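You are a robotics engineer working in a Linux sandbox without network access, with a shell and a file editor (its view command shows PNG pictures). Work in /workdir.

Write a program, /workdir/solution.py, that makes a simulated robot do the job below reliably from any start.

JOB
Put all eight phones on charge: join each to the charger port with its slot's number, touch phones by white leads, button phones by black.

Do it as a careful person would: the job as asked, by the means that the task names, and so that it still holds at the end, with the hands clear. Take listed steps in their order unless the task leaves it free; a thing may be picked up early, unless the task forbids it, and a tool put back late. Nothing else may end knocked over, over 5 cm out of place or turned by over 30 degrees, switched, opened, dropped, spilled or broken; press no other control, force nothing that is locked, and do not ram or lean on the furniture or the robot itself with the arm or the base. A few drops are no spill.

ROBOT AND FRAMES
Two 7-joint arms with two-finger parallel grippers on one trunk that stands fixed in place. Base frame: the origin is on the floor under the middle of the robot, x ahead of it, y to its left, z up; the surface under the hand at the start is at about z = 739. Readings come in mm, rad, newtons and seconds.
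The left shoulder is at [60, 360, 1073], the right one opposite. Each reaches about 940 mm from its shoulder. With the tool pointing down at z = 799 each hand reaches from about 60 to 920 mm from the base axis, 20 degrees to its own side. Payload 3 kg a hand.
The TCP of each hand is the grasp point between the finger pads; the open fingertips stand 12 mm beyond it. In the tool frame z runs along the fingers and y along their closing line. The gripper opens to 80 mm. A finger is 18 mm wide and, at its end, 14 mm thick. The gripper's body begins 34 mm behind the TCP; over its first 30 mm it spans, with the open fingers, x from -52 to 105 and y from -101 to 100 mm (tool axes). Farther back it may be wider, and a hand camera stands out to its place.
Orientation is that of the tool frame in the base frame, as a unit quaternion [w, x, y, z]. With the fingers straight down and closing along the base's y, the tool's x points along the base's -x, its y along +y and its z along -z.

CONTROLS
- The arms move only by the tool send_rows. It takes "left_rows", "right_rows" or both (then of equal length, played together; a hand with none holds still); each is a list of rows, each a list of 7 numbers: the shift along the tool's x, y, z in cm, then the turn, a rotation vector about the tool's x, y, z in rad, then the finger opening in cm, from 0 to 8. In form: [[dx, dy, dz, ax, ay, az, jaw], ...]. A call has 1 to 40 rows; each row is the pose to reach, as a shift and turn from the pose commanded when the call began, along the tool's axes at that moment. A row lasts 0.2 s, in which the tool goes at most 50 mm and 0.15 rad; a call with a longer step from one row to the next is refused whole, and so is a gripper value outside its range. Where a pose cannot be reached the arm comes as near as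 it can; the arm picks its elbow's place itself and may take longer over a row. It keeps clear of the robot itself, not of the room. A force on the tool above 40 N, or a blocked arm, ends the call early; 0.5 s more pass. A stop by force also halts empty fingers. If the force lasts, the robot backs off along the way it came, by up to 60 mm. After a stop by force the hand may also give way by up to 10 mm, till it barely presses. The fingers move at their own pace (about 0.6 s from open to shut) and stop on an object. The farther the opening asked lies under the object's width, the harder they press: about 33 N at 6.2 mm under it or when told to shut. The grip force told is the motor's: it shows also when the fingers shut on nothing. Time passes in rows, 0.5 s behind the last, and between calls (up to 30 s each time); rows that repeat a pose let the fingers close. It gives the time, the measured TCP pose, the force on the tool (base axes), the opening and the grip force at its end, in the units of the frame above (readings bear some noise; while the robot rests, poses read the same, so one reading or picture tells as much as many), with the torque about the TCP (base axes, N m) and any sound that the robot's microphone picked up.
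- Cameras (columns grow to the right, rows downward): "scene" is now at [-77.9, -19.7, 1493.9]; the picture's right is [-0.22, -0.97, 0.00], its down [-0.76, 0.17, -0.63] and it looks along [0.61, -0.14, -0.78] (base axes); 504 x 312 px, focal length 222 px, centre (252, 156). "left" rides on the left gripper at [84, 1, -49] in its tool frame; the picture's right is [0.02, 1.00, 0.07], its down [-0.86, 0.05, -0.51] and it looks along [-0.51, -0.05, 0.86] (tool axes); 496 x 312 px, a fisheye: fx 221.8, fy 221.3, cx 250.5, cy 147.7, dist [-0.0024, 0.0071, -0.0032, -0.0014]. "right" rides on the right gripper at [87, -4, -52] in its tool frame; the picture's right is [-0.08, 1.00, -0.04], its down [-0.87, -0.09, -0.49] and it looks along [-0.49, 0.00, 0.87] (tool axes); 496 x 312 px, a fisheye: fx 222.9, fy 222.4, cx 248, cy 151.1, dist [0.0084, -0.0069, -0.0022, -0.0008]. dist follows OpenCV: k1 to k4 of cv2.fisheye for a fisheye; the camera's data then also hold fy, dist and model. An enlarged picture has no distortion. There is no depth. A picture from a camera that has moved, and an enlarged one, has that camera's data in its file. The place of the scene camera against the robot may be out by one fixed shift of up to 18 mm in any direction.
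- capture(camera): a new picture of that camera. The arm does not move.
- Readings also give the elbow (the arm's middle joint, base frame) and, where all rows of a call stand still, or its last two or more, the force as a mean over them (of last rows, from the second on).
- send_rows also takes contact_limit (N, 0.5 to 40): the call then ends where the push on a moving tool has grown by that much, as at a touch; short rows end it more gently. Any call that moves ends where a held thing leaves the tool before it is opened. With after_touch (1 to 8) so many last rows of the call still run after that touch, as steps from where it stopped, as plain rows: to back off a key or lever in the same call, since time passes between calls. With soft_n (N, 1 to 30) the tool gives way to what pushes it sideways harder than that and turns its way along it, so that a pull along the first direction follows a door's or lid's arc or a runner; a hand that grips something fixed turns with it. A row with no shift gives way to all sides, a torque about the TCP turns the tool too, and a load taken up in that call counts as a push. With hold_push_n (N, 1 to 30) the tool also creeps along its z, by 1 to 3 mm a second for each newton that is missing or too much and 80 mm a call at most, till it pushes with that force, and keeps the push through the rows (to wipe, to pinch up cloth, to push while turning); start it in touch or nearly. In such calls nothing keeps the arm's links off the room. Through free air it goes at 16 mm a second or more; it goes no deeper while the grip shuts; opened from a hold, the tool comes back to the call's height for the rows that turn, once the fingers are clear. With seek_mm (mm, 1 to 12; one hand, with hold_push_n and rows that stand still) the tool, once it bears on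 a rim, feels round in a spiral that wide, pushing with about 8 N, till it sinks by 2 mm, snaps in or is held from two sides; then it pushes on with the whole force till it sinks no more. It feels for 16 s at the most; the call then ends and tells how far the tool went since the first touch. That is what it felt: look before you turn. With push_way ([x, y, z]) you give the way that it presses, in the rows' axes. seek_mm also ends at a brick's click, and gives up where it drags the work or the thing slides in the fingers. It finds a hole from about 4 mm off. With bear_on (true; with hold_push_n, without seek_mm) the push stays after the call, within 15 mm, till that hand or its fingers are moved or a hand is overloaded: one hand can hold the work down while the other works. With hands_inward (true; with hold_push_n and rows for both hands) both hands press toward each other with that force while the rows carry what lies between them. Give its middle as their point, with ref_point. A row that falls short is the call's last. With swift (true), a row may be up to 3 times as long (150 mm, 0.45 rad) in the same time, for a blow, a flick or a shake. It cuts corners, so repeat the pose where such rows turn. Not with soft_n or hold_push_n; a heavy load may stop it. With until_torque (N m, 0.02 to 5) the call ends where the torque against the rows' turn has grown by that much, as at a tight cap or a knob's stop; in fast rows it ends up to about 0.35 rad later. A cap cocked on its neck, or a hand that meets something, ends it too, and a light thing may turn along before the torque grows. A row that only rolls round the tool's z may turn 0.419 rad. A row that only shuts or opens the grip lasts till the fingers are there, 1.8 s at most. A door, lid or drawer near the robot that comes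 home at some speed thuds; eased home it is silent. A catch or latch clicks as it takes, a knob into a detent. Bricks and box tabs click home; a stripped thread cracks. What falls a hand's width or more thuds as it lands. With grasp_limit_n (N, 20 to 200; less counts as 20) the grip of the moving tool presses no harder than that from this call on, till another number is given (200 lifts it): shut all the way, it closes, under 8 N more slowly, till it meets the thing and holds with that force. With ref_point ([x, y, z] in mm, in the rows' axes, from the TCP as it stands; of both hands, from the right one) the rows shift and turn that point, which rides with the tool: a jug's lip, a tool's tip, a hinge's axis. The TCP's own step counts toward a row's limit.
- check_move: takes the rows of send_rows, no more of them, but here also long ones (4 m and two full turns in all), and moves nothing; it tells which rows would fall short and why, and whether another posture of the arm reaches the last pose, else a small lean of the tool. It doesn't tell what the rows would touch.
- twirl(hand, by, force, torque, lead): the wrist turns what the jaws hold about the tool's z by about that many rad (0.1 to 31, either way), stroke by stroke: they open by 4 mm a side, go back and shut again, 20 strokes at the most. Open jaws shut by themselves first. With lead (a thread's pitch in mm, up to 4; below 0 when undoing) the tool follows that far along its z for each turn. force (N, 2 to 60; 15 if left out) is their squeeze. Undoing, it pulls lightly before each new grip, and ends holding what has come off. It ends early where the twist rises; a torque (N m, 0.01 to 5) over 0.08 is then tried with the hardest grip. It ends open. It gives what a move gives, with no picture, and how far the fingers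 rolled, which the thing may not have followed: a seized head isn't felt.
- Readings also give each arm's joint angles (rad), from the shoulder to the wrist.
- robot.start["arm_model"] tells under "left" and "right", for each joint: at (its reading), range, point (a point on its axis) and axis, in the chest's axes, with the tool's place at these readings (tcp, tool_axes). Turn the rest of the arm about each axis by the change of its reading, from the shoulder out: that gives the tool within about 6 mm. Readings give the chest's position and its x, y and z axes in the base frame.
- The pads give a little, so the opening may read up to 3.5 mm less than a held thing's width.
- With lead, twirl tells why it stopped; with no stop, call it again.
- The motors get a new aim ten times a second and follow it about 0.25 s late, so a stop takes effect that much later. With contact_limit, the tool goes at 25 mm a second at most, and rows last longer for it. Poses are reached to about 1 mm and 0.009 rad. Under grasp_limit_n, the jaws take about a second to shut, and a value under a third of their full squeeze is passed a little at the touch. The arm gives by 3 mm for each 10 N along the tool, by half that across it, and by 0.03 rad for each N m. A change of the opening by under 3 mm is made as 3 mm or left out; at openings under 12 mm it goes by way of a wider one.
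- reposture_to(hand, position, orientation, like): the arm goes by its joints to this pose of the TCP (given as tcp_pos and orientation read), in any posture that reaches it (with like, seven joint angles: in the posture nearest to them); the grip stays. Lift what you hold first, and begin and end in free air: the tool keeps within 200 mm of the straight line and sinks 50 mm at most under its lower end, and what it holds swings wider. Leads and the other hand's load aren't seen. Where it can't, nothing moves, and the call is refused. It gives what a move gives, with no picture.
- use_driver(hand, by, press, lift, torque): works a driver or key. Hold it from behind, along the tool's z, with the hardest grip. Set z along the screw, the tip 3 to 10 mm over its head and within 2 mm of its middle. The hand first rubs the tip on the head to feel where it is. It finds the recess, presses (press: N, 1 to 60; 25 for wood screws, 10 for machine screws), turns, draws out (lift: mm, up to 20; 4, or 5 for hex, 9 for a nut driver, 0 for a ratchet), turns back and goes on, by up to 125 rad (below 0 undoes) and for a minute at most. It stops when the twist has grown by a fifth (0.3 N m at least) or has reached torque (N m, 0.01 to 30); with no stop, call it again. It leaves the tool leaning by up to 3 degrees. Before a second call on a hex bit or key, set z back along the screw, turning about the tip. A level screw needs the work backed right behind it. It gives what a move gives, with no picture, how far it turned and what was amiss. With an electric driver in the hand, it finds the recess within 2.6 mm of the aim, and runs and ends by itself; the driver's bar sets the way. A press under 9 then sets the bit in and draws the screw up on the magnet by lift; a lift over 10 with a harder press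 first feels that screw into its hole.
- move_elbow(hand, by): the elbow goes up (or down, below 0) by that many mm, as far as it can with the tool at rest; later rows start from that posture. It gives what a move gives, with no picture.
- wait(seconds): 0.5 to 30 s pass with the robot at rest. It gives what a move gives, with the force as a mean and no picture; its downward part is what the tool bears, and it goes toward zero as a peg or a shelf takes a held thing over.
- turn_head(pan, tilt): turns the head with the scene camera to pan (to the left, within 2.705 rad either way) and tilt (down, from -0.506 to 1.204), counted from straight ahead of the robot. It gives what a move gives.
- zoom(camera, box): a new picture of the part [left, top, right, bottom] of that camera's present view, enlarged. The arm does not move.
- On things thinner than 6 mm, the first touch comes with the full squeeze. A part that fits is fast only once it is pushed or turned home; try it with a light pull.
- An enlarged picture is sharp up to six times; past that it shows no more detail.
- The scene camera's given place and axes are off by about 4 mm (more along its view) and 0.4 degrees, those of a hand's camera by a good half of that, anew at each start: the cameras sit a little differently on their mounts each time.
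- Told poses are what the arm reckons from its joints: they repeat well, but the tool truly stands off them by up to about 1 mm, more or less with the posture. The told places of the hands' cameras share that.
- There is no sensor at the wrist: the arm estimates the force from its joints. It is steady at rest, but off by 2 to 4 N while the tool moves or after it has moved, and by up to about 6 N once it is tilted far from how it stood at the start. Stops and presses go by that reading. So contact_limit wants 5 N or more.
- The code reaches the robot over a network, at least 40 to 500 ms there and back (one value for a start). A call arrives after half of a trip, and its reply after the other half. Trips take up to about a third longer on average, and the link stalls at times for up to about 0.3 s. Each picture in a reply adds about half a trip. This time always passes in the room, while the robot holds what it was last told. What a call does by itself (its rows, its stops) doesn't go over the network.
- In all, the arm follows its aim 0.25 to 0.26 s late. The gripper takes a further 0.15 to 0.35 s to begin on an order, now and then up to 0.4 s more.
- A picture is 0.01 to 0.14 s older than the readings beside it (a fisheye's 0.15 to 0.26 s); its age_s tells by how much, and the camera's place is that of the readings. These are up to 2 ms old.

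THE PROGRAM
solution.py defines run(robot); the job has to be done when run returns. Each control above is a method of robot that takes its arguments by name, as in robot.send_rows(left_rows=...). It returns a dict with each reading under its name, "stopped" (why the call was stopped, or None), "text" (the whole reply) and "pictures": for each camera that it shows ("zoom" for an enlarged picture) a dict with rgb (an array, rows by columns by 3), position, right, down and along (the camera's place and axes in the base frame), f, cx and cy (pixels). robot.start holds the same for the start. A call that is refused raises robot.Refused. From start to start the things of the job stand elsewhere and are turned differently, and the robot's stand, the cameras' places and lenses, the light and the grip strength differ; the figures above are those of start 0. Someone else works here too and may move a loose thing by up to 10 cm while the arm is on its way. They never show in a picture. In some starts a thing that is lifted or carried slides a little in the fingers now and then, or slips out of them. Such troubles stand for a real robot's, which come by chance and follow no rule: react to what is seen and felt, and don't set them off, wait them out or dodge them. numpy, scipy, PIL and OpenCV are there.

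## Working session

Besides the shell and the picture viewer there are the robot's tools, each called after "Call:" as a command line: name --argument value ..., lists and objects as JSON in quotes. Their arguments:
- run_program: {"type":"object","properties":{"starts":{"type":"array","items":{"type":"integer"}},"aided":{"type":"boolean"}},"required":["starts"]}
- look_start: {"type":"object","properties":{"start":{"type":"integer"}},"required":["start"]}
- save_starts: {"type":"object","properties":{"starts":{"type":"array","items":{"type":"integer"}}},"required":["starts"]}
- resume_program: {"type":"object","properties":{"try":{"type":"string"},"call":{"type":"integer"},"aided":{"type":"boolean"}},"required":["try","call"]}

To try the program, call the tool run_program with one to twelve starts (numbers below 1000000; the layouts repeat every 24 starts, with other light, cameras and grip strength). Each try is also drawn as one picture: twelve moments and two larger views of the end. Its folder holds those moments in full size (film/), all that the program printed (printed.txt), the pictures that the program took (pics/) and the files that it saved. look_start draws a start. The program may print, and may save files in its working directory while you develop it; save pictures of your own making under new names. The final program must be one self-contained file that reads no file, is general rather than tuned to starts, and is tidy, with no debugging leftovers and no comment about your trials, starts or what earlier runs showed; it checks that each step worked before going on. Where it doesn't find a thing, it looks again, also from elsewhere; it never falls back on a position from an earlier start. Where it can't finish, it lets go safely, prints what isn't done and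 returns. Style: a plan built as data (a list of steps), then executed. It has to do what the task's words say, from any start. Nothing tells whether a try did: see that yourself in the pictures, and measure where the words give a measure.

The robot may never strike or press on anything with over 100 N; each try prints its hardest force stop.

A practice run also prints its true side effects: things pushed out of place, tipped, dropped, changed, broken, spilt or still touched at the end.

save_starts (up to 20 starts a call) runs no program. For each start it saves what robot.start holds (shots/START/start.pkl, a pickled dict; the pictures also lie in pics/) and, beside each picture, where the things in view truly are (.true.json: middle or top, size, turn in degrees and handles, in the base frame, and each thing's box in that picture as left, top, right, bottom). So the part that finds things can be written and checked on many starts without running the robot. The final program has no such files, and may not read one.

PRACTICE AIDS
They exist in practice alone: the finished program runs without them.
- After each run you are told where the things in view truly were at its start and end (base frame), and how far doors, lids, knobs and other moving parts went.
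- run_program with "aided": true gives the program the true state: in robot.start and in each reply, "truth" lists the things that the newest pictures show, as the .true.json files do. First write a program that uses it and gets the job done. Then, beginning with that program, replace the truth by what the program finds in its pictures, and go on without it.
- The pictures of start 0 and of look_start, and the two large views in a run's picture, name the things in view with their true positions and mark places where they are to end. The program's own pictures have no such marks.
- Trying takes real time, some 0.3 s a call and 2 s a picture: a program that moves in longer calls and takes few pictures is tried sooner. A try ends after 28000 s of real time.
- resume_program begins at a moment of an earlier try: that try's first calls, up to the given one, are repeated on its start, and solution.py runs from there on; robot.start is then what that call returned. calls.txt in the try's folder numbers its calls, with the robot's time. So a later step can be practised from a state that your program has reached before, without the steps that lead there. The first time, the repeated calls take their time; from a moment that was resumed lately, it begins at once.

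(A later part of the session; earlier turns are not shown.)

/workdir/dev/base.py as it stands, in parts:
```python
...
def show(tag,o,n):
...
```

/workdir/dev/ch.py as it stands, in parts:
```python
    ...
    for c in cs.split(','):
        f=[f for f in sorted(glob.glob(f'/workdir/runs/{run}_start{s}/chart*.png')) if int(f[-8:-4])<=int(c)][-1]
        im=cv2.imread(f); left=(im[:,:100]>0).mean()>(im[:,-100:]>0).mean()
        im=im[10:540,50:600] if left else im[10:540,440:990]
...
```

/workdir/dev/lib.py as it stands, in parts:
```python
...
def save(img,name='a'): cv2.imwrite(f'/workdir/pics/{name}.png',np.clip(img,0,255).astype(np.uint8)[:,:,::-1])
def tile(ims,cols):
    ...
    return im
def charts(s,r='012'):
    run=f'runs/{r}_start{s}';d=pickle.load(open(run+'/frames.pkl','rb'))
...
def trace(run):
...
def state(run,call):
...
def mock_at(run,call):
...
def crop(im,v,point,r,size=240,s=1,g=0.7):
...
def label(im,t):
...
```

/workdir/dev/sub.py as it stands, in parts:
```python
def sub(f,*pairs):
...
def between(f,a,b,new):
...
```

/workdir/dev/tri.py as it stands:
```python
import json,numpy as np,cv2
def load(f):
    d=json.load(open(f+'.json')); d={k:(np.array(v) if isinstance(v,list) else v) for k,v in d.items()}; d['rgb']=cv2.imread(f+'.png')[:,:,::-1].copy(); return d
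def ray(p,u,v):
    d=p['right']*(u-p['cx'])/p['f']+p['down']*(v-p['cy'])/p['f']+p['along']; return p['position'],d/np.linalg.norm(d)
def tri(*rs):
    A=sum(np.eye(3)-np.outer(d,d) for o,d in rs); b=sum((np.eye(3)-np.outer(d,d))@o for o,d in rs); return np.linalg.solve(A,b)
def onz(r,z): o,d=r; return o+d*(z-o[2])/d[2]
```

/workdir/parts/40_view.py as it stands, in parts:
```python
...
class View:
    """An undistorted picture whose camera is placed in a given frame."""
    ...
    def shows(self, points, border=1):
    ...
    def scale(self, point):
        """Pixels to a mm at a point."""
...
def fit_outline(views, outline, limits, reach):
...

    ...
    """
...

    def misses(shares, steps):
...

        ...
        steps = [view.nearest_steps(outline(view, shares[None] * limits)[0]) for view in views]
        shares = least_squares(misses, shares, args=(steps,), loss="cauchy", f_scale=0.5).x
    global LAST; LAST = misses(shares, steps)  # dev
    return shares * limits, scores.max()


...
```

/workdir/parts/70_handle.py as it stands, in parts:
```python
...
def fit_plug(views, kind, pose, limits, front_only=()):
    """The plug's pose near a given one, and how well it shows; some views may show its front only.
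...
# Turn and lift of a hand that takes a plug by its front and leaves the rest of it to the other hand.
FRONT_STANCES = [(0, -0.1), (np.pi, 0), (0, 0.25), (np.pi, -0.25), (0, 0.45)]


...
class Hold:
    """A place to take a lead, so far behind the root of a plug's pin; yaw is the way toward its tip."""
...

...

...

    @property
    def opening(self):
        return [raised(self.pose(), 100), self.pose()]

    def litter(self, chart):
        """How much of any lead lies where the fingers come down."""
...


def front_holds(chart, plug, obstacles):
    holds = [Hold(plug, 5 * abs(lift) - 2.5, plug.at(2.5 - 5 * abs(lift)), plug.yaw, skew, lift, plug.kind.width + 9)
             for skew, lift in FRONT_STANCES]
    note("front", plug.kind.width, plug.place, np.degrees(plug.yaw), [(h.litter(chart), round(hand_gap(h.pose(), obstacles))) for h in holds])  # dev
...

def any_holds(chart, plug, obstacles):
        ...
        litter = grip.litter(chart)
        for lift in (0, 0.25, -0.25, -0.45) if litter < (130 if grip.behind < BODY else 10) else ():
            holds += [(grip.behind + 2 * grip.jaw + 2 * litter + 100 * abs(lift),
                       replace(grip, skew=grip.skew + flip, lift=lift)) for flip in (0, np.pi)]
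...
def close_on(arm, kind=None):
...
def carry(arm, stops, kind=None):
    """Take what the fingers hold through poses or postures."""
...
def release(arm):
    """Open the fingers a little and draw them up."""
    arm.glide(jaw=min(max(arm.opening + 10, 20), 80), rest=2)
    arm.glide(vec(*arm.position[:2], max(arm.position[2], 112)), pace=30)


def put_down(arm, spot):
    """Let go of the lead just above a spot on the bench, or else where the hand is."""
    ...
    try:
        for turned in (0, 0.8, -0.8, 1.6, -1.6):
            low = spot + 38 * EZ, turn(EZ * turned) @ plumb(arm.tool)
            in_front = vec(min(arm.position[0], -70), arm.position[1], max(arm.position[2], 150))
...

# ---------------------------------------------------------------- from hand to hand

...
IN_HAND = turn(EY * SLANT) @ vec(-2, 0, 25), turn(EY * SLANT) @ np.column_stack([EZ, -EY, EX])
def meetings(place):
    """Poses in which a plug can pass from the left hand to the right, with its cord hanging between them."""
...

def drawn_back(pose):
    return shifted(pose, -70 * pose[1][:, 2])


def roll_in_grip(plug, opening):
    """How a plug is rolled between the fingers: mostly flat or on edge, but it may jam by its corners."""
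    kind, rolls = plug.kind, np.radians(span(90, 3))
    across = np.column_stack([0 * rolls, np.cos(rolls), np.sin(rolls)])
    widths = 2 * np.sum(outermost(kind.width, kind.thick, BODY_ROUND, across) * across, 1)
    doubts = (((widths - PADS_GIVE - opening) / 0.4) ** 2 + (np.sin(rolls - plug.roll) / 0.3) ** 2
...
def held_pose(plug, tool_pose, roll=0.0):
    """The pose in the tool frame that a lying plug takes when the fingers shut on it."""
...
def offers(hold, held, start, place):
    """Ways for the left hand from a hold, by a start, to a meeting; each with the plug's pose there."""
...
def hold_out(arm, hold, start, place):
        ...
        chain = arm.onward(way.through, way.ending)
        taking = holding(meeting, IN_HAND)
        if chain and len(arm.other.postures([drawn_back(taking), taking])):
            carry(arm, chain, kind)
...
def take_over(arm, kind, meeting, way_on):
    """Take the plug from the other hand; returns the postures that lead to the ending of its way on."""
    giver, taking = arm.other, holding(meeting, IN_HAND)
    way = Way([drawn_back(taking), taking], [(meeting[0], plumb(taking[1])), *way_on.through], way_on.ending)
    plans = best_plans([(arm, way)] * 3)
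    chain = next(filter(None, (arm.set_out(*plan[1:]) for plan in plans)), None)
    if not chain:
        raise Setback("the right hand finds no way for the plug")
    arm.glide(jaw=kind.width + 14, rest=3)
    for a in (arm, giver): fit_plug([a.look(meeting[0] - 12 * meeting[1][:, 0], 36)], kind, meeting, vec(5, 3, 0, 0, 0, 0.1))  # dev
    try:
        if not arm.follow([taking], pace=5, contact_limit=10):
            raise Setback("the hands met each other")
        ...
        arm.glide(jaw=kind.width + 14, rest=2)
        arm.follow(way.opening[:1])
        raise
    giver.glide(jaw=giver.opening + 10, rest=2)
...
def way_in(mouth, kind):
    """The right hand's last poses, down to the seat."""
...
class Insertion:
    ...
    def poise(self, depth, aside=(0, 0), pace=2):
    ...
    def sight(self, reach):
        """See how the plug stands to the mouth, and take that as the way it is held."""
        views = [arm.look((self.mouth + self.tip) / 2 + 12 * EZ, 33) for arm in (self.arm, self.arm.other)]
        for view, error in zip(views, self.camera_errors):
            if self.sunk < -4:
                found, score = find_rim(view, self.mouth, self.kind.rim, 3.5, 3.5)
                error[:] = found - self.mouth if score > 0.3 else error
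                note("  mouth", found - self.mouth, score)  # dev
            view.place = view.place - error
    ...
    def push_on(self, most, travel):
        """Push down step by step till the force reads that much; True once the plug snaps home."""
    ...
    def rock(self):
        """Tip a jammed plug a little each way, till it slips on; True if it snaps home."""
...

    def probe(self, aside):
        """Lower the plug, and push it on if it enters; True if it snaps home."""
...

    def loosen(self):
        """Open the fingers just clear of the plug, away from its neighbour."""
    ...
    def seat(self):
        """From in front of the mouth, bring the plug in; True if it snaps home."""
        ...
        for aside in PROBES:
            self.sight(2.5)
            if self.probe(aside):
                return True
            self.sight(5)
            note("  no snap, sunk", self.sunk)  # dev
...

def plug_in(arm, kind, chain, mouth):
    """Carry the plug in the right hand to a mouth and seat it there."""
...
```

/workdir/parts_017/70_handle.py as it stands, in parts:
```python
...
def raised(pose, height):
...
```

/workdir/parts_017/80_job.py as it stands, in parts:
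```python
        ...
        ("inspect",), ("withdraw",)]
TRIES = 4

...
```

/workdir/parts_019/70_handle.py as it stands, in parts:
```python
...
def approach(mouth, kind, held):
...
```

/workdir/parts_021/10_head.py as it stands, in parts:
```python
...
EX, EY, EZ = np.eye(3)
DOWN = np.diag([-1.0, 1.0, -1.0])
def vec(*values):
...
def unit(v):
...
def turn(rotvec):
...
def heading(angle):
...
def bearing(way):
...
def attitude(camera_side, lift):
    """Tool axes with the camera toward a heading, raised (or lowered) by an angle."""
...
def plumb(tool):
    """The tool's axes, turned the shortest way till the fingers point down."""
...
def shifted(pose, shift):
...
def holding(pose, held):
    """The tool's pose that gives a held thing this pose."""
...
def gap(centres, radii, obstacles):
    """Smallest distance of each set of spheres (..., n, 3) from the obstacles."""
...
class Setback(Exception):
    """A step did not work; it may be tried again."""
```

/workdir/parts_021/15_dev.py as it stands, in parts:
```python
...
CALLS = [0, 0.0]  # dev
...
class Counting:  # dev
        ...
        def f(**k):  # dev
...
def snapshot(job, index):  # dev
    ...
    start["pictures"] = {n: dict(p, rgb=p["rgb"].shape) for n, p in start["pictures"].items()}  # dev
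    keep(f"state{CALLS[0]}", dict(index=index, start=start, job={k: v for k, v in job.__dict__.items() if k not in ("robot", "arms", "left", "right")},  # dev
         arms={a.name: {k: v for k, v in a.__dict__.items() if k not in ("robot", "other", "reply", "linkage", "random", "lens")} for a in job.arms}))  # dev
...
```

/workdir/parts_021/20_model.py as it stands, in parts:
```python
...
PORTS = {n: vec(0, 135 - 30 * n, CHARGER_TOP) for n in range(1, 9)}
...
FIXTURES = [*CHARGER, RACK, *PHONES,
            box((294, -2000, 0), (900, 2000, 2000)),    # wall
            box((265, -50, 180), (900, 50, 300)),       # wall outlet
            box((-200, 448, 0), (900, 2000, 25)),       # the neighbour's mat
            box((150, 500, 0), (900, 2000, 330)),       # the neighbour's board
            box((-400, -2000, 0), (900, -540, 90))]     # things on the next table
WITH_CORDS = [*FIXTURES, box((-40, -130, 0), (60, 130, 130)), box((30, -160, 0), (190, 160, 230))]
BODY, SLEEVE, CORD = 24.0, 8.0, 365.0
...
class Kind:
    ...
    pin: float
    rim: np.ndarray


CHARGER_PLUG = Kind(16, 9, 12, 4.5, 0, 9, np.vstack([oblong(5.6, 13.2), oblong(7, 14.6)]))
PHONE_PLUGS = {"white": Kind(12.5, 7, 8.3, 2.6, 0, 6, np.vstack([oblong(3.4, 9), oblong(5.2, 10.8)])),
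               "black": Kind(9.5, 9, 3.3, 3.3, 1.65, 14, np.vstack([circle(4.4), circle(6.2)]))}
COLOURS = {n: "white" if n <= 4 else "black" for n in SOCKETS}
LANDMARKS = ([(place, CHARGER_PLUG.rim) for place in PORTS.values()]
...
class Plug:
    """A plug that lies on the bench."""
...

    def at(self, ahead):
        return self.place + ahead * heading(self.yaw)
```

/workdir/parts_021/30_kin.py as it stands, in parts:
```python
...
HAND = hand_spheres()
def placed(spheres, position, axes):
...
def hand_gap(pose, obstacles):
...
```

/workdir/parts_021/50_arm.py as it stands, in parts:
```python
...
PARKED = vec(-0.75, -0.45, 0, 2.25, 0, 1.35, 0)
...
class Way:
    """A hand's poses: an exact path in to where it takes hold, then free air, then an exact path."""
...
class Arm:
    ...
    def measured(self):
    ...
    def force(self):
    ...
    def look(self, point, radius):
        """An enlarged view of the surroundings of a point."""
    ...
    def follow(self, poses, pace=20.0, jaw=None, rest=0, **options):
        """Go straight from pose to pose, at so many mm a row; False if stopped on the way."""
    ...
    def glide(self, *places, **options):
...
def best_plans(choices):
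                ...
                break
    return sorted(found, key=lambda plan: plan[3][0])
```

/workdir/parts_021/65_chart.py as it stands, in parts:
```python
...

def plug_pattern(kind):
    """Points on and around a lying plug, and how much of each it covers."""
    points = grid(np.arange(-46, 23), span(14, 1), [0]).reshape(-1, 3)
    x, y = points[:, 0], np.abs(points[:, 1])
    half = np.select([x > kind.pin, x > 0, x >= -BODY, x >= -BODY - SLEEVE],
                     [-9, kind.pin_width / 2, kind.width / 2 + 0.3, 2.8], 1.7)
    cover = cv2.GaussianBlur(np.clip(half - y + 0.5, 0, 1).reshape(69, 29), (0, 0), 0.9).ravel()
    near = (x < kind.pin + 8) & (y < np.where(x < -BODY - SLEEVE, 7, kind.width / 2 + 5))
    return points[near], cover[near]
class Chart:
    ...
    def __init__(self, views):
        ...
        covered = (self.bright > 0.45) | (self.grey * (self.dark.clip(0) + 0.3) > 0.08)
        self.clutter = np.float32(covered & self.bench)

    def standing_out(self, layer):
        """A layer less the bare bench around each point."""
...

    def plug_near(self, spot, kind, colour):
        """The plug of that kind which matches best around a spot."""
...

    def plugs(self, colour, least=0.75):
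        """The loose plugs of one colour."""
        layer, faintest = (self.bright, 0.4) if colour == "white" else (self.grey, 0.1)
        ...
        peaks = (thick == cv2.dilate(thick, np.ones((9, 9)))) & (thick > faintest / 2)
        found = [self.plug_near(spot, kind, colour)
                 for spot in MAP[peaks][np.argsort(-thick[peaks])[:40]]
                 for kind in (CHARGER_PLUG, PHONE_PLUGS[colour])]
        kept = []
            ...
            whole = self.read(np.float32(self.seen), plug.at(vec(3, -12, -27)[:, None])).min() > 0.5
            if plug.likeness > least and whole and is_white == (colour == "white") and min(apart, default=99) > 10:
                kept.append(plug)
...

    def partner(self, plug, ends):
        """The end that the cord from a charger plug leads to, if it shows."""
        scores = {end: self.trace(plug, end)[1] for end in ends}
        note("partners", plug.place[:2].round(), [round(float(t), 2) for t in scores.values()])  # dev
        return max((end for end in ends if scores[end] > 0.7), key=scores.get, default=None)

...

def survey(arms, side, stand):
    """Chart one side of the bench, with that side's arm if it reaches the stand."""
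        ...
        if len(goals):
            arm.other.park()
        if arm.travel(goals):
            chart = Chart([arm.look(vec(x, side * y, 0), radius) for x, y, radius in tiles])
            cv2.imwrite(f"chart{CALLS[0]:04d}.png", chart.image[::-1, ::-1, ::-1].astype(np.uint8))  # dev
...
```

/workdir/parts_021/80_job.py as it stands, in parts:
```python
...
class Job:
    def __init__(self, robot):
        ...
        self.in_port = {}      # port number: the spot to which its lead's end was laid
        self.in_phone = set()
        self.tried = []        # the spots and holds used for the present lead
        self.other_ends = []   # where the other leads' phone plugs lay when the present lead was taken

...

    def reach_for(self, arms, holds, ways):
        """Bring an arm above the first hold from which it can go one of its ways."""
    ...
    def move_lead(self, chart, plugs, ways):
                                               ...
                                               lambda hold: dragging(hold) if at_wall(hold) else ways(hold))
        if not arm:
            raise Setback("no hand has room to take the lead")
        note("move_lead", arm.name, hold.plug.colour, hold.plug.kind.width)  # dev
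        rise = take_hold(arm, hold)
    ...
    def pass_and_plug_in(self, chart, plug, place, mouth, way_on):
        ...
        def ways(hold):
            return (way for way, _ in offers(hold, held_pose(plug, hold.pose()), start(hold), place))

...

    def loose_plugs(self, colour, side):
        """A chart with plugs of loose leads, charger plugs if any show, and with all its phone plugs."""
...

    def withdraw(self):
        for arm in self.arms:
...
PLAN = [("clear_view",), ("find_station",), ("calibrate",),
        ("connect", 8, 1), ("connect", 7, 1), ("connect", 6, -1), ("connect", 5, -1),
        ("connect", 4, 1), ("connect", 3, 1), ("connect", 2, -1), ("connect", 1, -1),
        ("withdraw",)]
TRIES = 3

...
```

View /workdir/pics/a.png

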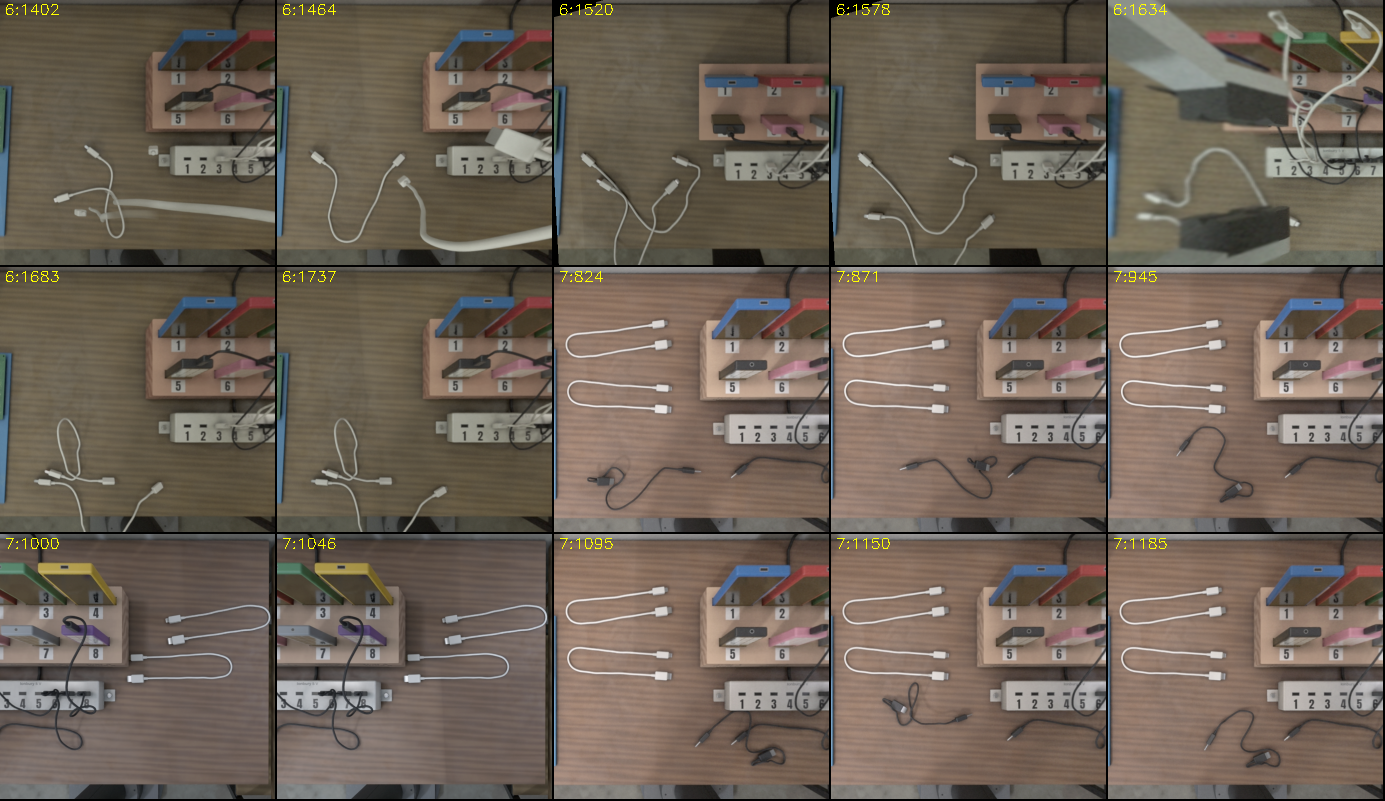

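```bash
cd /workdir && cat >> dev/lib.py <<'EOF'
_Z={}
def zoomat(run,call):
    if run not in _Z:
        z=[t[0] for t in trace(run) if t[1]=='zoom']
        files=sorted(glob.glob(f'/workdir/runs/{run}/pics/*_zoom.png'),key=lambda f:int(os.path.basename(f).split('_')[0]))
        _Z[run]=dict(zip(z,files)),{t[0]:t[2]['camera'] for t in trace(run) if t[1]=='zoom'}
    p=load(_Z[run][0][call][:-4]); p['call']=call; a=state(run,call)['arms'][_Z[run][1][call]]
    return View(p,a['frame'],a['mount_error'])
def chartat(run,call): return Chart([zoomat(run,c) for c in range(call-4,call+1)])
EOF
cat > /tmp/v.py <<'EOF'
exec(open('/workdir/dev/lib.py').read())
r='022_start6'; print(len([t for t in trace(r) if t[1]=='zoom']),len(glob.glob(f'runs/{r}/pics/*zoom.png')))
ims=[]
for c,pts in ((1572,[(7,410),(-110,392),(-118,147),(4,224)]),(1683,[(-109,242),(-91,372)]),(883,[(219,102)]),(920,[(24,297),(-85,356)])):
    vs=[zoomat(r,k) for k in range(c-3,c+1)]
    for p in pts:
        P=vec(*p,4); v=max(vs,key=lambda v:v.scale(P)*v.shows(P,20)); ims.append(label(crop(v.picture['rgb'],v,P,35,200),f'{p} {v.scale(P):.1f}'))
print(v.size); save(tile(ims,5))
EOF
python /tmp/v.py
```

```text
496 496
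[496. 496.]
```

View /workdir/pics/a.png

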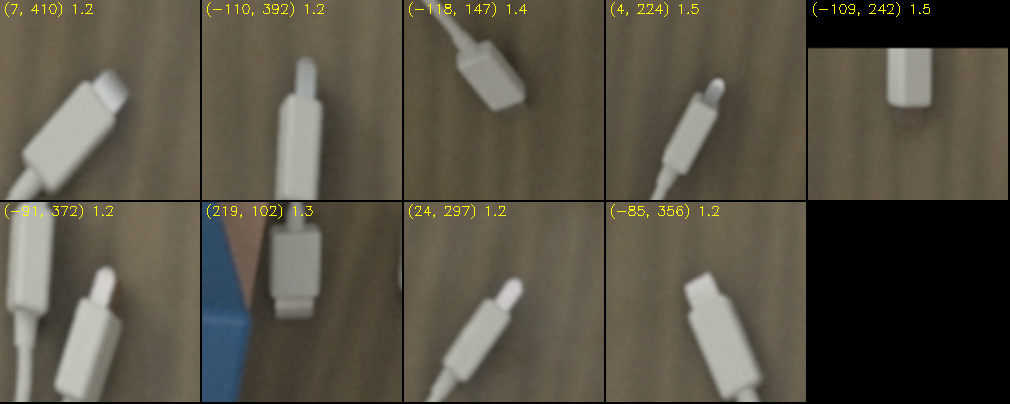

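```bash
cd /workdir && cat > /tmp/v.py <<'EOF'
exec(open('/workdir/dev/lib.py').read())
note=lambda *a:None
r='022_start6'; ims=[]
for r,c,col in ((r,1572,'white'),(r,1683,'white'),(r,883,'white'),(r,920,'white'),(r,1520,'white'),(r,1326,'white'),('022_start7',1870,'white'),('022_start3',1398,'white'),('022_start7',363,'black')):
    vs=[zoomat(r,k) for k in range(c-3,c+1)]
    for p in chartat(r,c).plugs(col):
        P=p.at(-10); v=max(vs,key=lambda v:v.scale(P)*v.shows(P,35)); t=time.time()
        res=[fit_plug([v],k,(vec(*p.place[:2],6),turn(EZ*p.yaw)),vec(4,3,0,1.57,0.2,0.12)) for k in (CHARGER_PLUG,PHONE_PLUGS[col])]
        print(c,p.place[:2].round(),p.kind.width,round(p.likeness,2),[round(float(s),3) for _,s in res],round(time.time()-t,1))
EOF
python /tmp/v.py
```

```text
1572 [  7. 410.] 12.5 0.97 [0.659, 0.707] 0.4
1572 [-110.  392.] 12.5 0.92 [0.704, 0.695] 0.3
1572 [-118.  147.] 12.5 0.9 [0.526, 0.543] 0.5
1572 [  4. 224.] 12.5 0.88 [0.722, 0.683] 0.3
1683 [-110.  393.] 12.5 0.92 [0.709, 0.696] 0.3
1683 [-109.  242.] 12.5 0.9 [0.572, 0.591] 0.7
1683 [-91. 372.] 12.5 0.9 [0.709, 0.68] 0.3
1683 [-117.  147.] 12.5 0.9 [0.532, 0.56] 0.3
883 [258. 111.] 12.5 0.98 [0.621, 0.682] 0.3
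883 [219. 102.] 12.5 0.82 [0.675, 0.542] 0.6
920 [-85. 356.] 12.5 0.98 [0.688, 0.732] 0.3
920 [ 24. 297.] 12.5 0.89 [0.726, 0.697] 0.3
1520 [-47. 226.] 12.5 0.98 [0.633, 0.687] 0.3
1520 [  5. 411.] 12.5 0.97 [0.608, 0.667] 0.3
1520 [ -0. 225.] 12.5 0.9 [0.678, 0.633] 0.3
1520 [-46. 378.] 12.5 0.84 [0.63, 0.616] 0.3
1326 [-105. -167.] 12.5 0.97 [0.677, 0.705] 0.4
1326 [-70.  91.] 16 0.77 [0.596, 0.499] 0.5
1870 [ 76. 241.] 12.5 0.94 [0.671, 0.72] 0.3
1870 [ 32. 245.] 12.5 0.76 [0.64, 0.619] 0.4
1398 [-96. 295.] 12.5 0.83 [0.73, 0.758] 0.3
1398 [ 18. 439.] 12.5 0.77 [0.063, 0.07] 0.2
363 [-120. -115.] 16 0.97 [0.603, 0.403] 0.6
363 [-108. -203.] 16 0.91 [0.571, 0.414] 0.5
363 [-84. -93.] 9.5 0.88 [0.523, 0.52] 0.3
363 [ -67. -198.] 9.5 0.84 [0.517, 0.59] 0.3
363 [-112.  -71.] 9.5 0.75 [0.549, 0.519] 0.4
363 [-57.  99.] 16 0.75 [0.31, 0.27] 0.3
```

```bash
cd /workdir && for d in runs/022_start* runs/019_start{0,3,6,9,11}; do echo $d $(stat -c %y $d/state2.pkl $d/log.txt $d/film.png 2>/dev/null | cut -c12-19) $(tail -1 $d/calls.txt); done; nproc; du -sh runs; df -h . | tail -1
```

```text
runs/022_start1 06:01:19 07:00:22 00:00:00 1662 2251.7 s zoom
runs/022_start3 06:01:19 06:59:10 00:00:00 1494 2240.4 s zoom
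runs/022_start6 06:01:19 07:10:55 00:00:00 1756 2841.7 s zoom
runs/022_start7 06:01:19 07:21:08 00:00:00 2076 2883.6 s zoom
runs/019_start0 04:08:18 05:05:29 00:00:00 1541 2513.3 s zoom
runs/019_start3
runs/019_start6 04:08:08 04:54:49 00:00:00 1208 1890.7 s zoom
runs/019_start9
runs/019_start11 04:08:06 05:08:51 00:00:00 1760 2532.3 s zoom
2
6.2G	runs
/dev/vda        252G  7.6G   74G  10% /tail: cannot open 'runs/019_start3/calls.txt' for reading: No such file or directory
tail: cannot open 'runs/019_start9/calls.txt' for reading: No such file or directory
```

```bash
cd /workdir && cp -r parts parts_022 && cat > /tmp/e.py <<'EOF'
exec(open('/workdir/dev/sub.py').read())
# ---- model
sub('20_model.py','''    rim: np.ndarray

''','''    rim: np.ndarray

    @property
    def on_edge(self):
        return replace(self, width=self.thick, pin_width=self.pin_thick)

''','''    def at(self, ahead):''','''    @property
    def on_edge(self):
        return not self.kind.pin_round and abs(np.sin(self.roll)) > 0.75

    def at(self, ahead):''')
sub('20_model.py','''    @property
    def on_edge(self):
        return replace(self, width=self.thick, pin_width=self.pin_thick)

''','')
# ---- view
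sub('40_view.py','''        shares = least_squares(misses, shares, args=(steps,), loss="cauchy", f_scale=0.5).x
    global LAST; LAST = misses(shares, steps)  # dev
''','''        shares = least_squares(misses, shares, args=(steps,), bounds=(-1.5, 1.5), loss="cauchy", f_scale=0.5).x
''')
# ---- chart
sub('65_chart.py','''def plug_pattern(kind):
    """Points on and around a lying plug, and how much of each it covers."""
''','''def plug_pattern(kind, on_edge):
    """Points on and around a lying plug, and how much of each it covers."""
    width, pin_width = (kind.thick + 1, kind.pin_thick + 1) if on_edge else (kind.width, kind.pin_width)
''','[-9, kind.pin_width / 2, kind.width / 2 + 0.3, 2.8]','[-9, pin_width / 2, width / 2 + 0.3, 2.8]',
'7, kind.width / 2 + 5))','7, width / 2 + 5))',
'def plug_near(self, spot, kind, colour):','def plug_near(self, spot, kind, colour, on_edge):','plug_pattern(kind)\n','plug_pattern(kind, on_edge)\n',
'''    def plugs(self, colour, least=0.75):
        """The loose plugs of one colour."""''','''    def likely_plugs(self, colour):
        """What looks like loose plugs of one colour."""''',
'''        found = [self.plug_near(spot, kind, colour)
''','''        found = [self.plug_near(spot, kind, colour, on_edge)
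''','''                 for kind in (CHARGER_PLUG, PHONE_PLUGS[colour])]''','''                 for kind in (CHARGER_PLUG, PHONE_PLUGS[colour]) for on_edge in (False, True)]''',
'plug.likeness > least','plug.likeness > 0.72',
'''        self.clutter = np.float32(covered & self.bench)
''','''        self.clutter = np.float32(covered & self.bench)
        self.chargers, self.ends = [], []
''',
'''    def partner(self, plug, ends):
        """The end that the cord from a charger plug leads to, if it shows."""
        scores = {end: self.trace(plug, end)[1] for end in ends}''','''    def partner(self, plug):
        """The end that the cord from a charger plug leads to, if it shows."""
        scores = {end: self.trace(plug, end)[1] for end in self.ends}''','(end for end in ends if scores','(end for end in scores if scores')
between('65_chart.py','def survey(','','''def identify(arm, plug):
    """The plug that an enlarged picture shows at a likely place, if any."""
    view = arm.look(plug.at(-10), 60)
    pose = vec(*plug.place[:2], 5.5), turn(EZ * plug.yaw)
    fits = {kind: fit_plug([view], kind, pose, vec(5, 3, 0, 1.57, 0.2, 0.12))
            for kind in (CHARGER_PLUG, PHONE_PLUGS[plug.colour])}
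    kind = max(fits, key=lambda kind: fits[kind][1])
    (place, axes), score = fits[kind]
    yaw, _, roll = Rotation.from_matrix(axes).as_euler("ZYX")
    note("identify", plug.colour, plug.kind.width, *plug.place[:2], plug.likeness, "is", kind.width, *[f[1] for f in fits.values()], np.degrees(roll))  # dev
    return Plug(kind, plug.colour, place, yaw, plug.likeness, 0.0, roll) if score > 0.33 else None


def survey(arms, side, stand, colour):
    """Chart one side of the bench with its plugs of one colour, by that side's arm if it reaches the stand."""
    pose = stand * (1, side, 1), attitude(side * np.pi / 2, 0.2)
    tiles = [(50, 200, 340), (-75, 90, 165), (-75, 340, 165), (180, 340, 165), (200, 120, 165)]
    for arm in sorted(arms, key=lambda arm: arm.side != side):
        goals = arm.postures([pose], WITH_CORDS)
        if len(goals):
            arm.other.park()
        if arm.travel(goals):
            chart = Chart([arm.look(vec(x, side * y, 0), radius) for x, y, radius in tiles])
            cv2.imwrite(f"chart{'RLL'[side + 1]}{CALLS[0]:04d}.png", chart.image[::-1, ::-1, ::-1].astype(np.uint8))  # dev
            for plug in filter(None, [identify(arm, plug) for plug in chart.likely_plugs(colour)[:6]]):
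                (chart.chargers if plug.kind is CHARGER_PLUG else chart.ends).append(plug)
            note("plugs", [(p.kind.width, *p.place[:2].round().astype(int).tolist(), round(np.degrees(p.yaw)), round(np.degrees(p.roll)), round(float(p.likeness), 2)) for p in chart.chargers + chart.ends])  # dev
            return chart
    return None


''')
# ---- handling
sub('70_handle.py','''FRONT_STANCES = [(0, -0.1), (np.pi, 0), (0, 0.25), (np.pi, -0.25), (0, 0.45)]
''','''FLAT_STANCES = [(0, -0.1), (np.pi, 0), (0, 0.25), (np.pi, -0.25), (0, 0.45)]
EDGE_STANCES = [(0, -0.3), (0, -0.1)]
''','for skew, lift in FRONT_STANCES]','for skew, lift in (EDGE_STANCES if plug.on_edge else FLAT_STANCES)]',
'''        for lift in (0, 0.25, -0.25, -0.45) if litter < (130 if grip.behind < BODY else 10) else ():
            holds += [(grip.behind + 2 * grip.jaw + 2 * litter + 100 * abs(lift),''','''        for lift in (0, 0.25, -0.25, -0.45) if litter < (130 if grip.behind < BODY else 10) else ():
            holds += [(grip.behind + 100 * (grip.behind > BODY) + 2 * grip.jaw + 2 * litter + 100 * abs(lift),''',
'''    """Open the fingers a little and draw them up."""
    arm.glide(jaw=min(max(arm.opening + 10, 20), 80), rest=2)
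''','''    """Open the fingers, then spread them so that no cord stays on their pads, and draw them up."""
    arm.glide(jaw=min(max(arm.opening + 10, 20), 80), rest=2)
    arm.glide(arm.position + 10 * EZ)
    room = gap(placed(HAND[:16], arm.position, arm.tool), HAND[:16, 3], FIXTURES)
    arm.glide(jaw=np.clip(10 + 2 * room, arm.jaw, 80), rest=3)
''')
between('70_handle.py','def put_down','# ---------------------------------------------------------------- from hand','''def put_down(arm, places):
    """Take the lead by some places to a spot on the bench and let go of it, or else where the hand is."""
    note("PUT DOWN", arm.name, arm.opening, places[-1])  # dev
    in_front = vec(min(arm.position[0], -70), arm.position[1], max(arm.position[2], 150))
    try:
        for turned in (0, 0.8, -0.8, 1.6, -1.6):
            tool = turn(EZ * turned) @ plumb(arm.tool)
            low = places[-1] + 38 * EZ, tool
            chain = arm.onward([(in_front, plumb(arm.tool)), *((place, tool) for place in places[:-1])],
                               [raised(low, 70), low])
            if chain:
                return carry(arm, [*chain, low])
    finally:
        release(arm)


''')
sub('70_handle.py','''def drawn_back(pose):
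    return shifted(pose, -70 * pose[1][:, 2])
''','''def drawn_back(pose):
    return shifted(pose, -70 * pose[1][:, 2])


def taking(meeting):
    """The right hand's way to a plug that is held out: square to its face, which keeps the cord behind the fingers."""
    pose = holding(meeting, IN_HAND)
    return [shifted(pose, 60 * meeting[1][:, 2]), pose]
''','''        taking = holding(meeting, IN_HAND)
        if chain and len(arm.other.postures([drawn_back(taking), taking])):''','''        if chain and len(arm.other.postures(taking(meeting))):''',
'''    giver, taking = arm.other, holding(meeting, IN_HAND)
    way = Way([drawn_back(taking), taking], [(meeting[0], plumb(taking[1])), *way_on.through], way_on.ending)
    plans = best_plans([(arm, way)] * 3)
    chain = next(filter(None, (arm.set_out(*plan[1:]) for plan in plans)), None)
    if not chain:
        raise Setback("the right hand finds no way for the plug")
    arm.glide(jaw=kind.width + 14, rest=3)
    for a in (arm, giver): fit_plug([a.look(meeting[0] - 12 * meeting[1][:, 0], 36)], kind, meeting, vec(5, 3, 0, 0, 0, 0.1))  # dev
    try:
        if not arm.follow([taking], pace=5, contact_limit=10):''','''    giver, (before, there) = arm.other, taking(meeting)
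    chain = begin(arm, Way([before, there], [(meeting[0], plumb(there[1])), *way_on.through], way_on.ending))
    arm.glide(jaw=kind.width + 14, rest=3)
    try:
        if not arm.follow([there], pace=5, contact_limit=10):''','''        arm.follow(way.opening[:1])
        raise''','''        arm.follow([before])
        raise''',
'''                found, score = find_rim(view, self.mouth, self.kind.rim, 3.5, 3.5)
                error[:] = found - self.mouth if score > 0.3 else error
                note("  mouth", found - self.mouth, score)  # dev''','''                found, score = find_rim(view, self.mouth, self.kind.rim, most, most)
                ray = unit(self.mouth - view.place)
                miss = np.cross(ray, np.cross(found - self.mouth, ray))
                error[:] = miss if score > 0.45 and np.linalg.norm(miss) < most else error
                note("  mouth", miss, score)  # dev''','''        for view, error in zip(views, self.camera_errors):''','''        for view, error, most in zip(views, self.camera_errors, (1.3, 2.8)):''')
between('70_handle.py','    def probe(','    def loosen','''    def sweep(self):
        """Skim the tip over the port, to push aside a cord that lies across it."""
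        for depth, aside in ((-14, (-22, 12)), (-0.7, (-22, 12)), (-0.7, (6, 2.5))):
            self.poise(depth, aside, pace=5)

    def probe(self, aside):
        """Lower the plug and push, harder once it has entered; True if it snaps home."""
        arm, pin = self.arm, self.kind.pin
        self.poise(-1.9, aside)
        aim = 2 * vec(*aside) - (self.tip - self.mouth)[:2]
        self.poise(-1.3, aim)
        unloaded = arm.force[2]
        self.poise(5, aim, pace=1.5)
        note("  probe", aside, self.sunk, arm.force - unloaded * EZ, self.tip - self.mouth)  # dev
        snapped = self.push_on(unloaded + 13, pin + 10) or self.sunk > 1.2 and (
            self.push_on(unloaded + 18, pin + 5) or self.rock() or self.push_on(unloaded + 23, pin))
        if snapped: note("SEATED", self.kind.width, aside, self.sunk, arm.force[2] - unloaded, self.tip - self.mouth)  # dev
        arm.glide(vec(*arm.position[:2], arm.measured()[0][2]), pace=4)
        return snapped

''')
sub('70_handle.py','''            self.sight(2.5)
            if self.probe(aside):''','''            self.sight(2.5)
            if self.kind is CHARGER_PLUG:
                self.sweep()
            if self.probe(aside):''','''def plug_in(arm, kind, chain, mouth):''','''def pull_out(arm, port, way_on):
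    """Draw a plug out of its port; returns the postures that lead to the ending of its way on."""
    *approach, seat = way_in(port, CHARGER_PLUG)
    opening = [*approach[:2], shifted(seat, (-5, 1.2, 22)), shifted(seat, (0, 1.2, 0))]
    chain = begin(arm, Way(opening, [(vec(-70, port[1], HANGING), plumb(seat[1])), *way_on.through], way_on.ending))
    note("UNPLUG")  # dev
    arm.glide(jaw=CHARGER_PLUG.width + 3.5, rest=3)
    if not arm.follow(opening[1:], pace=5, contact_limit=10):
        arm.follow(opening[-2::-1])
        raise Setback("the fingers can't get at the plug in the charger")
    close_on(arm, CHARGER_PLUG)
    arm.follow([seat, raised(seat, 22)], pace=2)
    carry(arm, opening[1::-1], CHARGER_PLUG)
    return chain


def plug_in(arm, kind, chain, mouth):''')
sub('50_arm.py','''    return sorted(found, key=lambda plan: plan[3][0])
''','''    return sorted(found, key=lambda plan: plan[3][0])


def begin(arm, way):
    """Go to the beginning of a way; returns the chain of postures that leads on from there."""
    for plan in best_plans([(arm, way)] * 3):
        chain = arm.set_out(*plan[1:])
        if chain:
            return chain
    raise Setback(f"the {arm.name} hand finds no way for the plug")
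''')
# ---- job
between('80_job.py','    def charts(','    def reach_for','''    def charts(self, colour, stands):
        """Charts from one stand after another, each given with its side of the bench."""
        return filter(None, (survey(self.arms, side, stand, colour) for side, stand in stands))

''')
sub('80_job.py','''        if not arm:
            raise Setback("no hand has room''','''        if not arm:
            self.tried += [plug.place for plug in plugs]
            raise Setback("no hand has room''',
'''            return (way for way, _ in offers(hold, held_pose(plug, hold.pose()), start(hold), place))''',
'''            held = held_pose(plug, hold.pose(), plug.on_edge * np.pi / 2)
            return (way for way, _ in offers(hold, held, start(hold), place))''')
between('80_job.py','    def loose_plugs','    def withdraw','''    def loose_plugs(self, colour):
        """A chart with plugs of loose leads, charger plugs if any show. The left side is cleared first."""
        def hopeful(plugs):
            return sorted((plug for plug in plugs if self.wear(plug.place, 20) < 2), key=lambda plug: plug.place[0])

        stands = [OVER_SIDE if colour == "white" and not self.tried else OVER_LANE, OVER_BACK, OVER_SIDE]
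        for chart in self.charts(colour, [(side, stand) for stand in stands for side in (1, -1)]):
            self.lane = chart if chart.side > 0 else self.lane
            if hopeful(chart.ends) and not hopeful(chart.chargers):
                others = self.charts(colour, [(chart.side, OVER_BACK)])
                chart = next((other for other in others if hopeful(other.chargers)), chart)
            if hopeful(chart.chargers + chart.ends):
                return chart, hopeful(chart.chargers) or hopeful(chart.ends)
        raise Setback(f"no loose {colour} lead is to be seen")

    def lay_ready(self, chart, plugs):
        """Move a lead to where the left hand can take its plug."""
        side, cord = 1 if plugs[0].place[1] > -60 else -1, chart.cord(plugs[0])

        def cost(spot):
            hands = [(spot + vec(0, -15, 12), attitude(np.pi / 2 + spring, 0)) for spring in (-0.6, 0, 0.6)]
            cramped = sum(hand_gap(hand, self.obstacles) < 20 for hand in hands)
            return (cramped / 2 + abs(spot[1] - 190) / 400 + abs(spot[0] + 80) / 100 + self.wear(spot)
                    + (self.lane or chart).littered(spot, np.pi / 2, (-35, 36), (0.5, 40), cord) / 300)

        best = sorted(spots([-115, -85], [30, 90, 150, 210]) + spots([-50, 0][:1 + side], [215]), key=cost)[:3]
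        self.move_lead(chart, plugs, lambda hold: (way for spot in best for way in laying_out(hold, side, spot)))

    def leave_port(self, number):
        """Withdraw the right hand the way it came, so that a cord that it takes along falls on the bench."""
        self.left.park()
        self.right.glide(jaw=60)
        hang = to_port(PORTS[number], self.in_port[number]).through[0]
        self.right.travel(self.right.postures([hang]))

    def plug_charger(self, number):
        port, place = PORTS[number], self.meeting_place(20, 200, HANGING)
        for _ in range(5):
            chart, plugs = self.loose_plugs(COLOURS[number])
            for plug in plugs:
                if plug.kind is not CHARGER_PLUG or chart.side < 0 or self.wear(plug.place, 10) > 1:
                    continue
                own_end = chart.partner(plug)
                self.other_ends = [end.place for end in chart.ends if end is not own_end]
                far_end = self.end_spots(number, chart, chart.cord(plug))[0]
                note("far end", far_end)  # dev
                if self.pass_and_plug_in(chart, plug, place, port, to_port(port, far_end)):
                    self.in_port[number], self.tried = far_end, []
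                    return self.leave_port(number)
            self.lay_ready(chart, plugs)
        raise Setback(f"no {COLOURS[number]} lead could be laid ready")

    def free_end(self, number):
        """A chart with the phone plug of the lead in that port, if it shows."""
        port, expected = PORTS[number], self.in_port[number]
        for chart in self.charts(COLOURS[number], [(1, OVER_LANE), (1, OVER_SIDE), (-1, OVER_LANE)]):
            taken = [chart.partner(plug) for plug in chart.chargers]
            merits = {end: end.likeness + 0.04 * unit(end.place - port) @ heading(end.yaw)
                      - np.linalg.norm(end.place - expected) / 4000
                      - 0.1 * any(np.linalg.norm(end.place - place) < 8 for place in self.other_ends)
                      for end in chart.ends if end not in taken and np.linalg.norm(end.place - port) < CORD + 30}
            if merits and len(chart.ends) > len(chart.chargers) - (chart.side > 0):
                return chart, max(merits, key=merits.get)
        return None, None

    def lay_anew(self, number):
        """Unplug a lead, to stand its free end on the bench as it is plugged in again."""
        port = PORTS[number]
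        self.left.park()
        chain = pull_out(self.right, port, to_port(port, self.in_port[number]))
        far_end = self.in_port.pop(number)
        plug_in(self.right, CHARGER_PLUG, chain, port)
        self.in_port[number] = far_end
        self.leave_port(number)

    def plug_phone(self, number):
        port, socket = PORTS[number], self.sockets[number]
        place = self.meeting_place(port[1] - 100, port[1] + 170, 230)
        for _ in range(4):
            chart, plug = self.free_end(number)
            if not plug or self.wear(plug.place, 20) > 2.5:
                self.lay_anew(number)
                continue
            note("free end", plug.place, np.degrees(plug.yaw), "off", plug.place - self.in_port[number])  # dev
            if self.wear(plug.place, 10) <= 1 and self.pass_and_plug_in(chart, plug, place, socket, to_socket(socket, place)):
                self.in_phone.add(number)
                return
            best = self.end_spots(number, chart, chart.cord(plug)[:40])[:3]
            self.in_port[number] = (1, 1, 0) * self.move_lead(
                chart, [plug], lambda hold: (shifting(hold, spot, bearing(spot - port)) for spot in best))
        raise Setback("the lead's free end could not be taken")

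    def connect(self, number):
        try:
            if number not in self.in_port:
                self.plug_charger(number)
                snapshot(self, self.index)  # dev
            self.plug_phone(number)
            self.tried = []
        except Setback as setback:
            note("SETBACK", setback)  # dev
            self.free_hands(number)
            raise

    def free_hands(self, number):
        """Lay down what a hand still holds, with the lead stretched out."""
        for arm in self.arms:
            if arm.jaw == 0 and arm.opening > 1 and arm.position[2] > 40:
                spot = vec(-85, 190, 0)
                put_down(arm, [self.in_port[number]] if number in self.in_port
                         else [spot + vec(0, 160 * arm.side, HANGING), spot])
            elif arm.jaw == 0 or arm.position[2] < 100:
                release(arm)

''')
sub('80_job.py','''        self.in_phone = set()
''','''        self.in_phone = set()
        self.lane = None       # the latest chart of the left side
''','''        ("connect", 8, 1), ("connect", 7, 1), ("connect", 6, -1), ("connect", 5, -1),
        ("connect", 4, 1), ("connect", 3, 1), ("connect", 2, -1), ("connect", 1, -1),
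''','''        *(("connect", number) for number in range(8, 0, -1)),
''','TRIES = 3','TRIES = 4')
sub('70_handle.py','''    try:
        for turned in (0, 0.8''','''    try:
        arm.other.park()
        for turned in (0, 0.8''')
sub('15_dev.py','("robot", "arms", "left", "right")','("robot", "arms", "left", "right", "lane")')
EOF
python /tmp/e.py && python - <<'EOF'
s=open('/workdir/dev/ch.py').read()
s=s.replace("sorted(glob.glob(f'/workdir/runs/{run}_start{s}/chart*.png'))","sorted(glob.glob(f'/workdir/runs/{run}_start{s}/chart*.png'),key=lambda f:f[-8:])").replace("left=(im[:,:100]>0).mean()>(im[:,-100:]>0).mean()","left=f[-9]!='R'")
open('/workdir/dev/ch.py','w').write(s)
EOF
cat > /tmp/t.py <<'EOF'
exec(open('/workdir/dev/lib.py').read())
_n=note; note=lambda *a:None
for s in (1,3,7):
    job=mock_at(f'022_start{s}',45); L,R=job.arms; L.swing(PARKED); R.swing(PARKED)
    for n in (8,4,1):
        port=PORTS[n]; far=vec(-90,port[1]+290,0); out=[]
        for place,way_on in ((job.meeting_place(20,200,HANGING),to_port(port,far)),(job.meeting_place(port[1]-100,port[1]+170,230),None)):
            way_on=way_on or to_socket(job.sockets[n],place)
            for m in meetings(place)[::2]:
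                b,t=taking(m); c=R.plans(Way([b,t],[(m[0],plumb(t[1])),*way_on.through],way_on.ending))[1]; out.append(round(float(c[0]),2) if len(c) else None)
        *approach, seat = way_in(port, CHARGER_PLUG); w=to_port(port,far)
        c=R.plans(Way([*approach[:2],seat],[(vec(-70, port[1], HANGING), plumb(seat[1])), *w.through],w.ending))[1]
        print(s,n,out,c[:1])
    for kind,h in ((CHARGER_PLUG,HANGING),(PHONE_PLUGS['white'],230)):
      out=[]
      for yaw in range(-180,180,45):
        plug=Plug(kind,'white',vec(-85,200,6),np.radians(yaw),1,0,np.pi/2); place=job.meeting_place(20,200,h)
        hold=Hold(plug,-1,plug.at(1),plug.yaw,0,-0.3,25); start=lifted_clear(hold) if h>300 else hold.opening[0][0]
        p=best_plans((L,w) for w,_ in islice(offers(hold,held_pose(plug,hold.pose(),np.pi/2),start,place),4)); out.append(round(float(p[0][3][0]),2) if p else None)
      print('edge',kind.width,out)
EOF
time python /tmp/t.py
```

```text
1 8 [0.61, 0.6, 0.63, 1.35, 0.36, 0.32, 0.43, None] [1.21]
1 4 [0.48, 0.44, 0.49, 1.18, 0.32, 0.27, 0.43, None] [0.82]
1 1 [0.33, 0.32, 0.36, 1.05, 0.28, 0.22, 0.35, 1.43] [0.5]
edge 16 [0.13, 0.16, 0.37, None, 0.11, 0.09, 0.12, 0.13]
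edge 12.5 [0.21, 0.22, 0.25, None, 0.21, 0.18, 0.18, 0.2]
3 8 [0.2, 0.19, 0.22, 0.45, 0.19, 0.16, 0.22, 0.83] [0.34]
3 4 [0.18, 0.16, 0.17, 0.43, 0.16, 0.13, 0.2, 0.81] [0.3]
3 1 [0.22, 0.21, 0.21, 0.48, 0.18, 0.15, 0.21, 0.94] [0.19]
edge 16 [0.24, 0.25, 0.24, None, 0.22, 0.18, 0.22, 0.26]
edge 12.5 [0.35, 0.31, 0.34, None, 0.34, 0.36, 0.35, 0.35]
7 8 [0.46, 0.44, 0.48, 0.96, 0.52, 0.43, 0.61, 2.0] [0.6]
7 4 [0.3, 0.29, 0.33, 0.81, 0.41, 0.33, 0.5, 2.05] [0.43]
7 1 [0.51, 0.42, 0.44, 0.98, 0.38, 0.3, 0.48, 1.95] [0.36]
edge 16 [0.34, 0.29, 0.36, None, 0.26, 0.24, 0.33, 0.32]
edge 12.5 [0.5, 0.45, 0.47, None, 0.46, 0.49, 0.44, 0.45]
real	1m21.676s
user	1m20.548s
sys	0m0.133s
```

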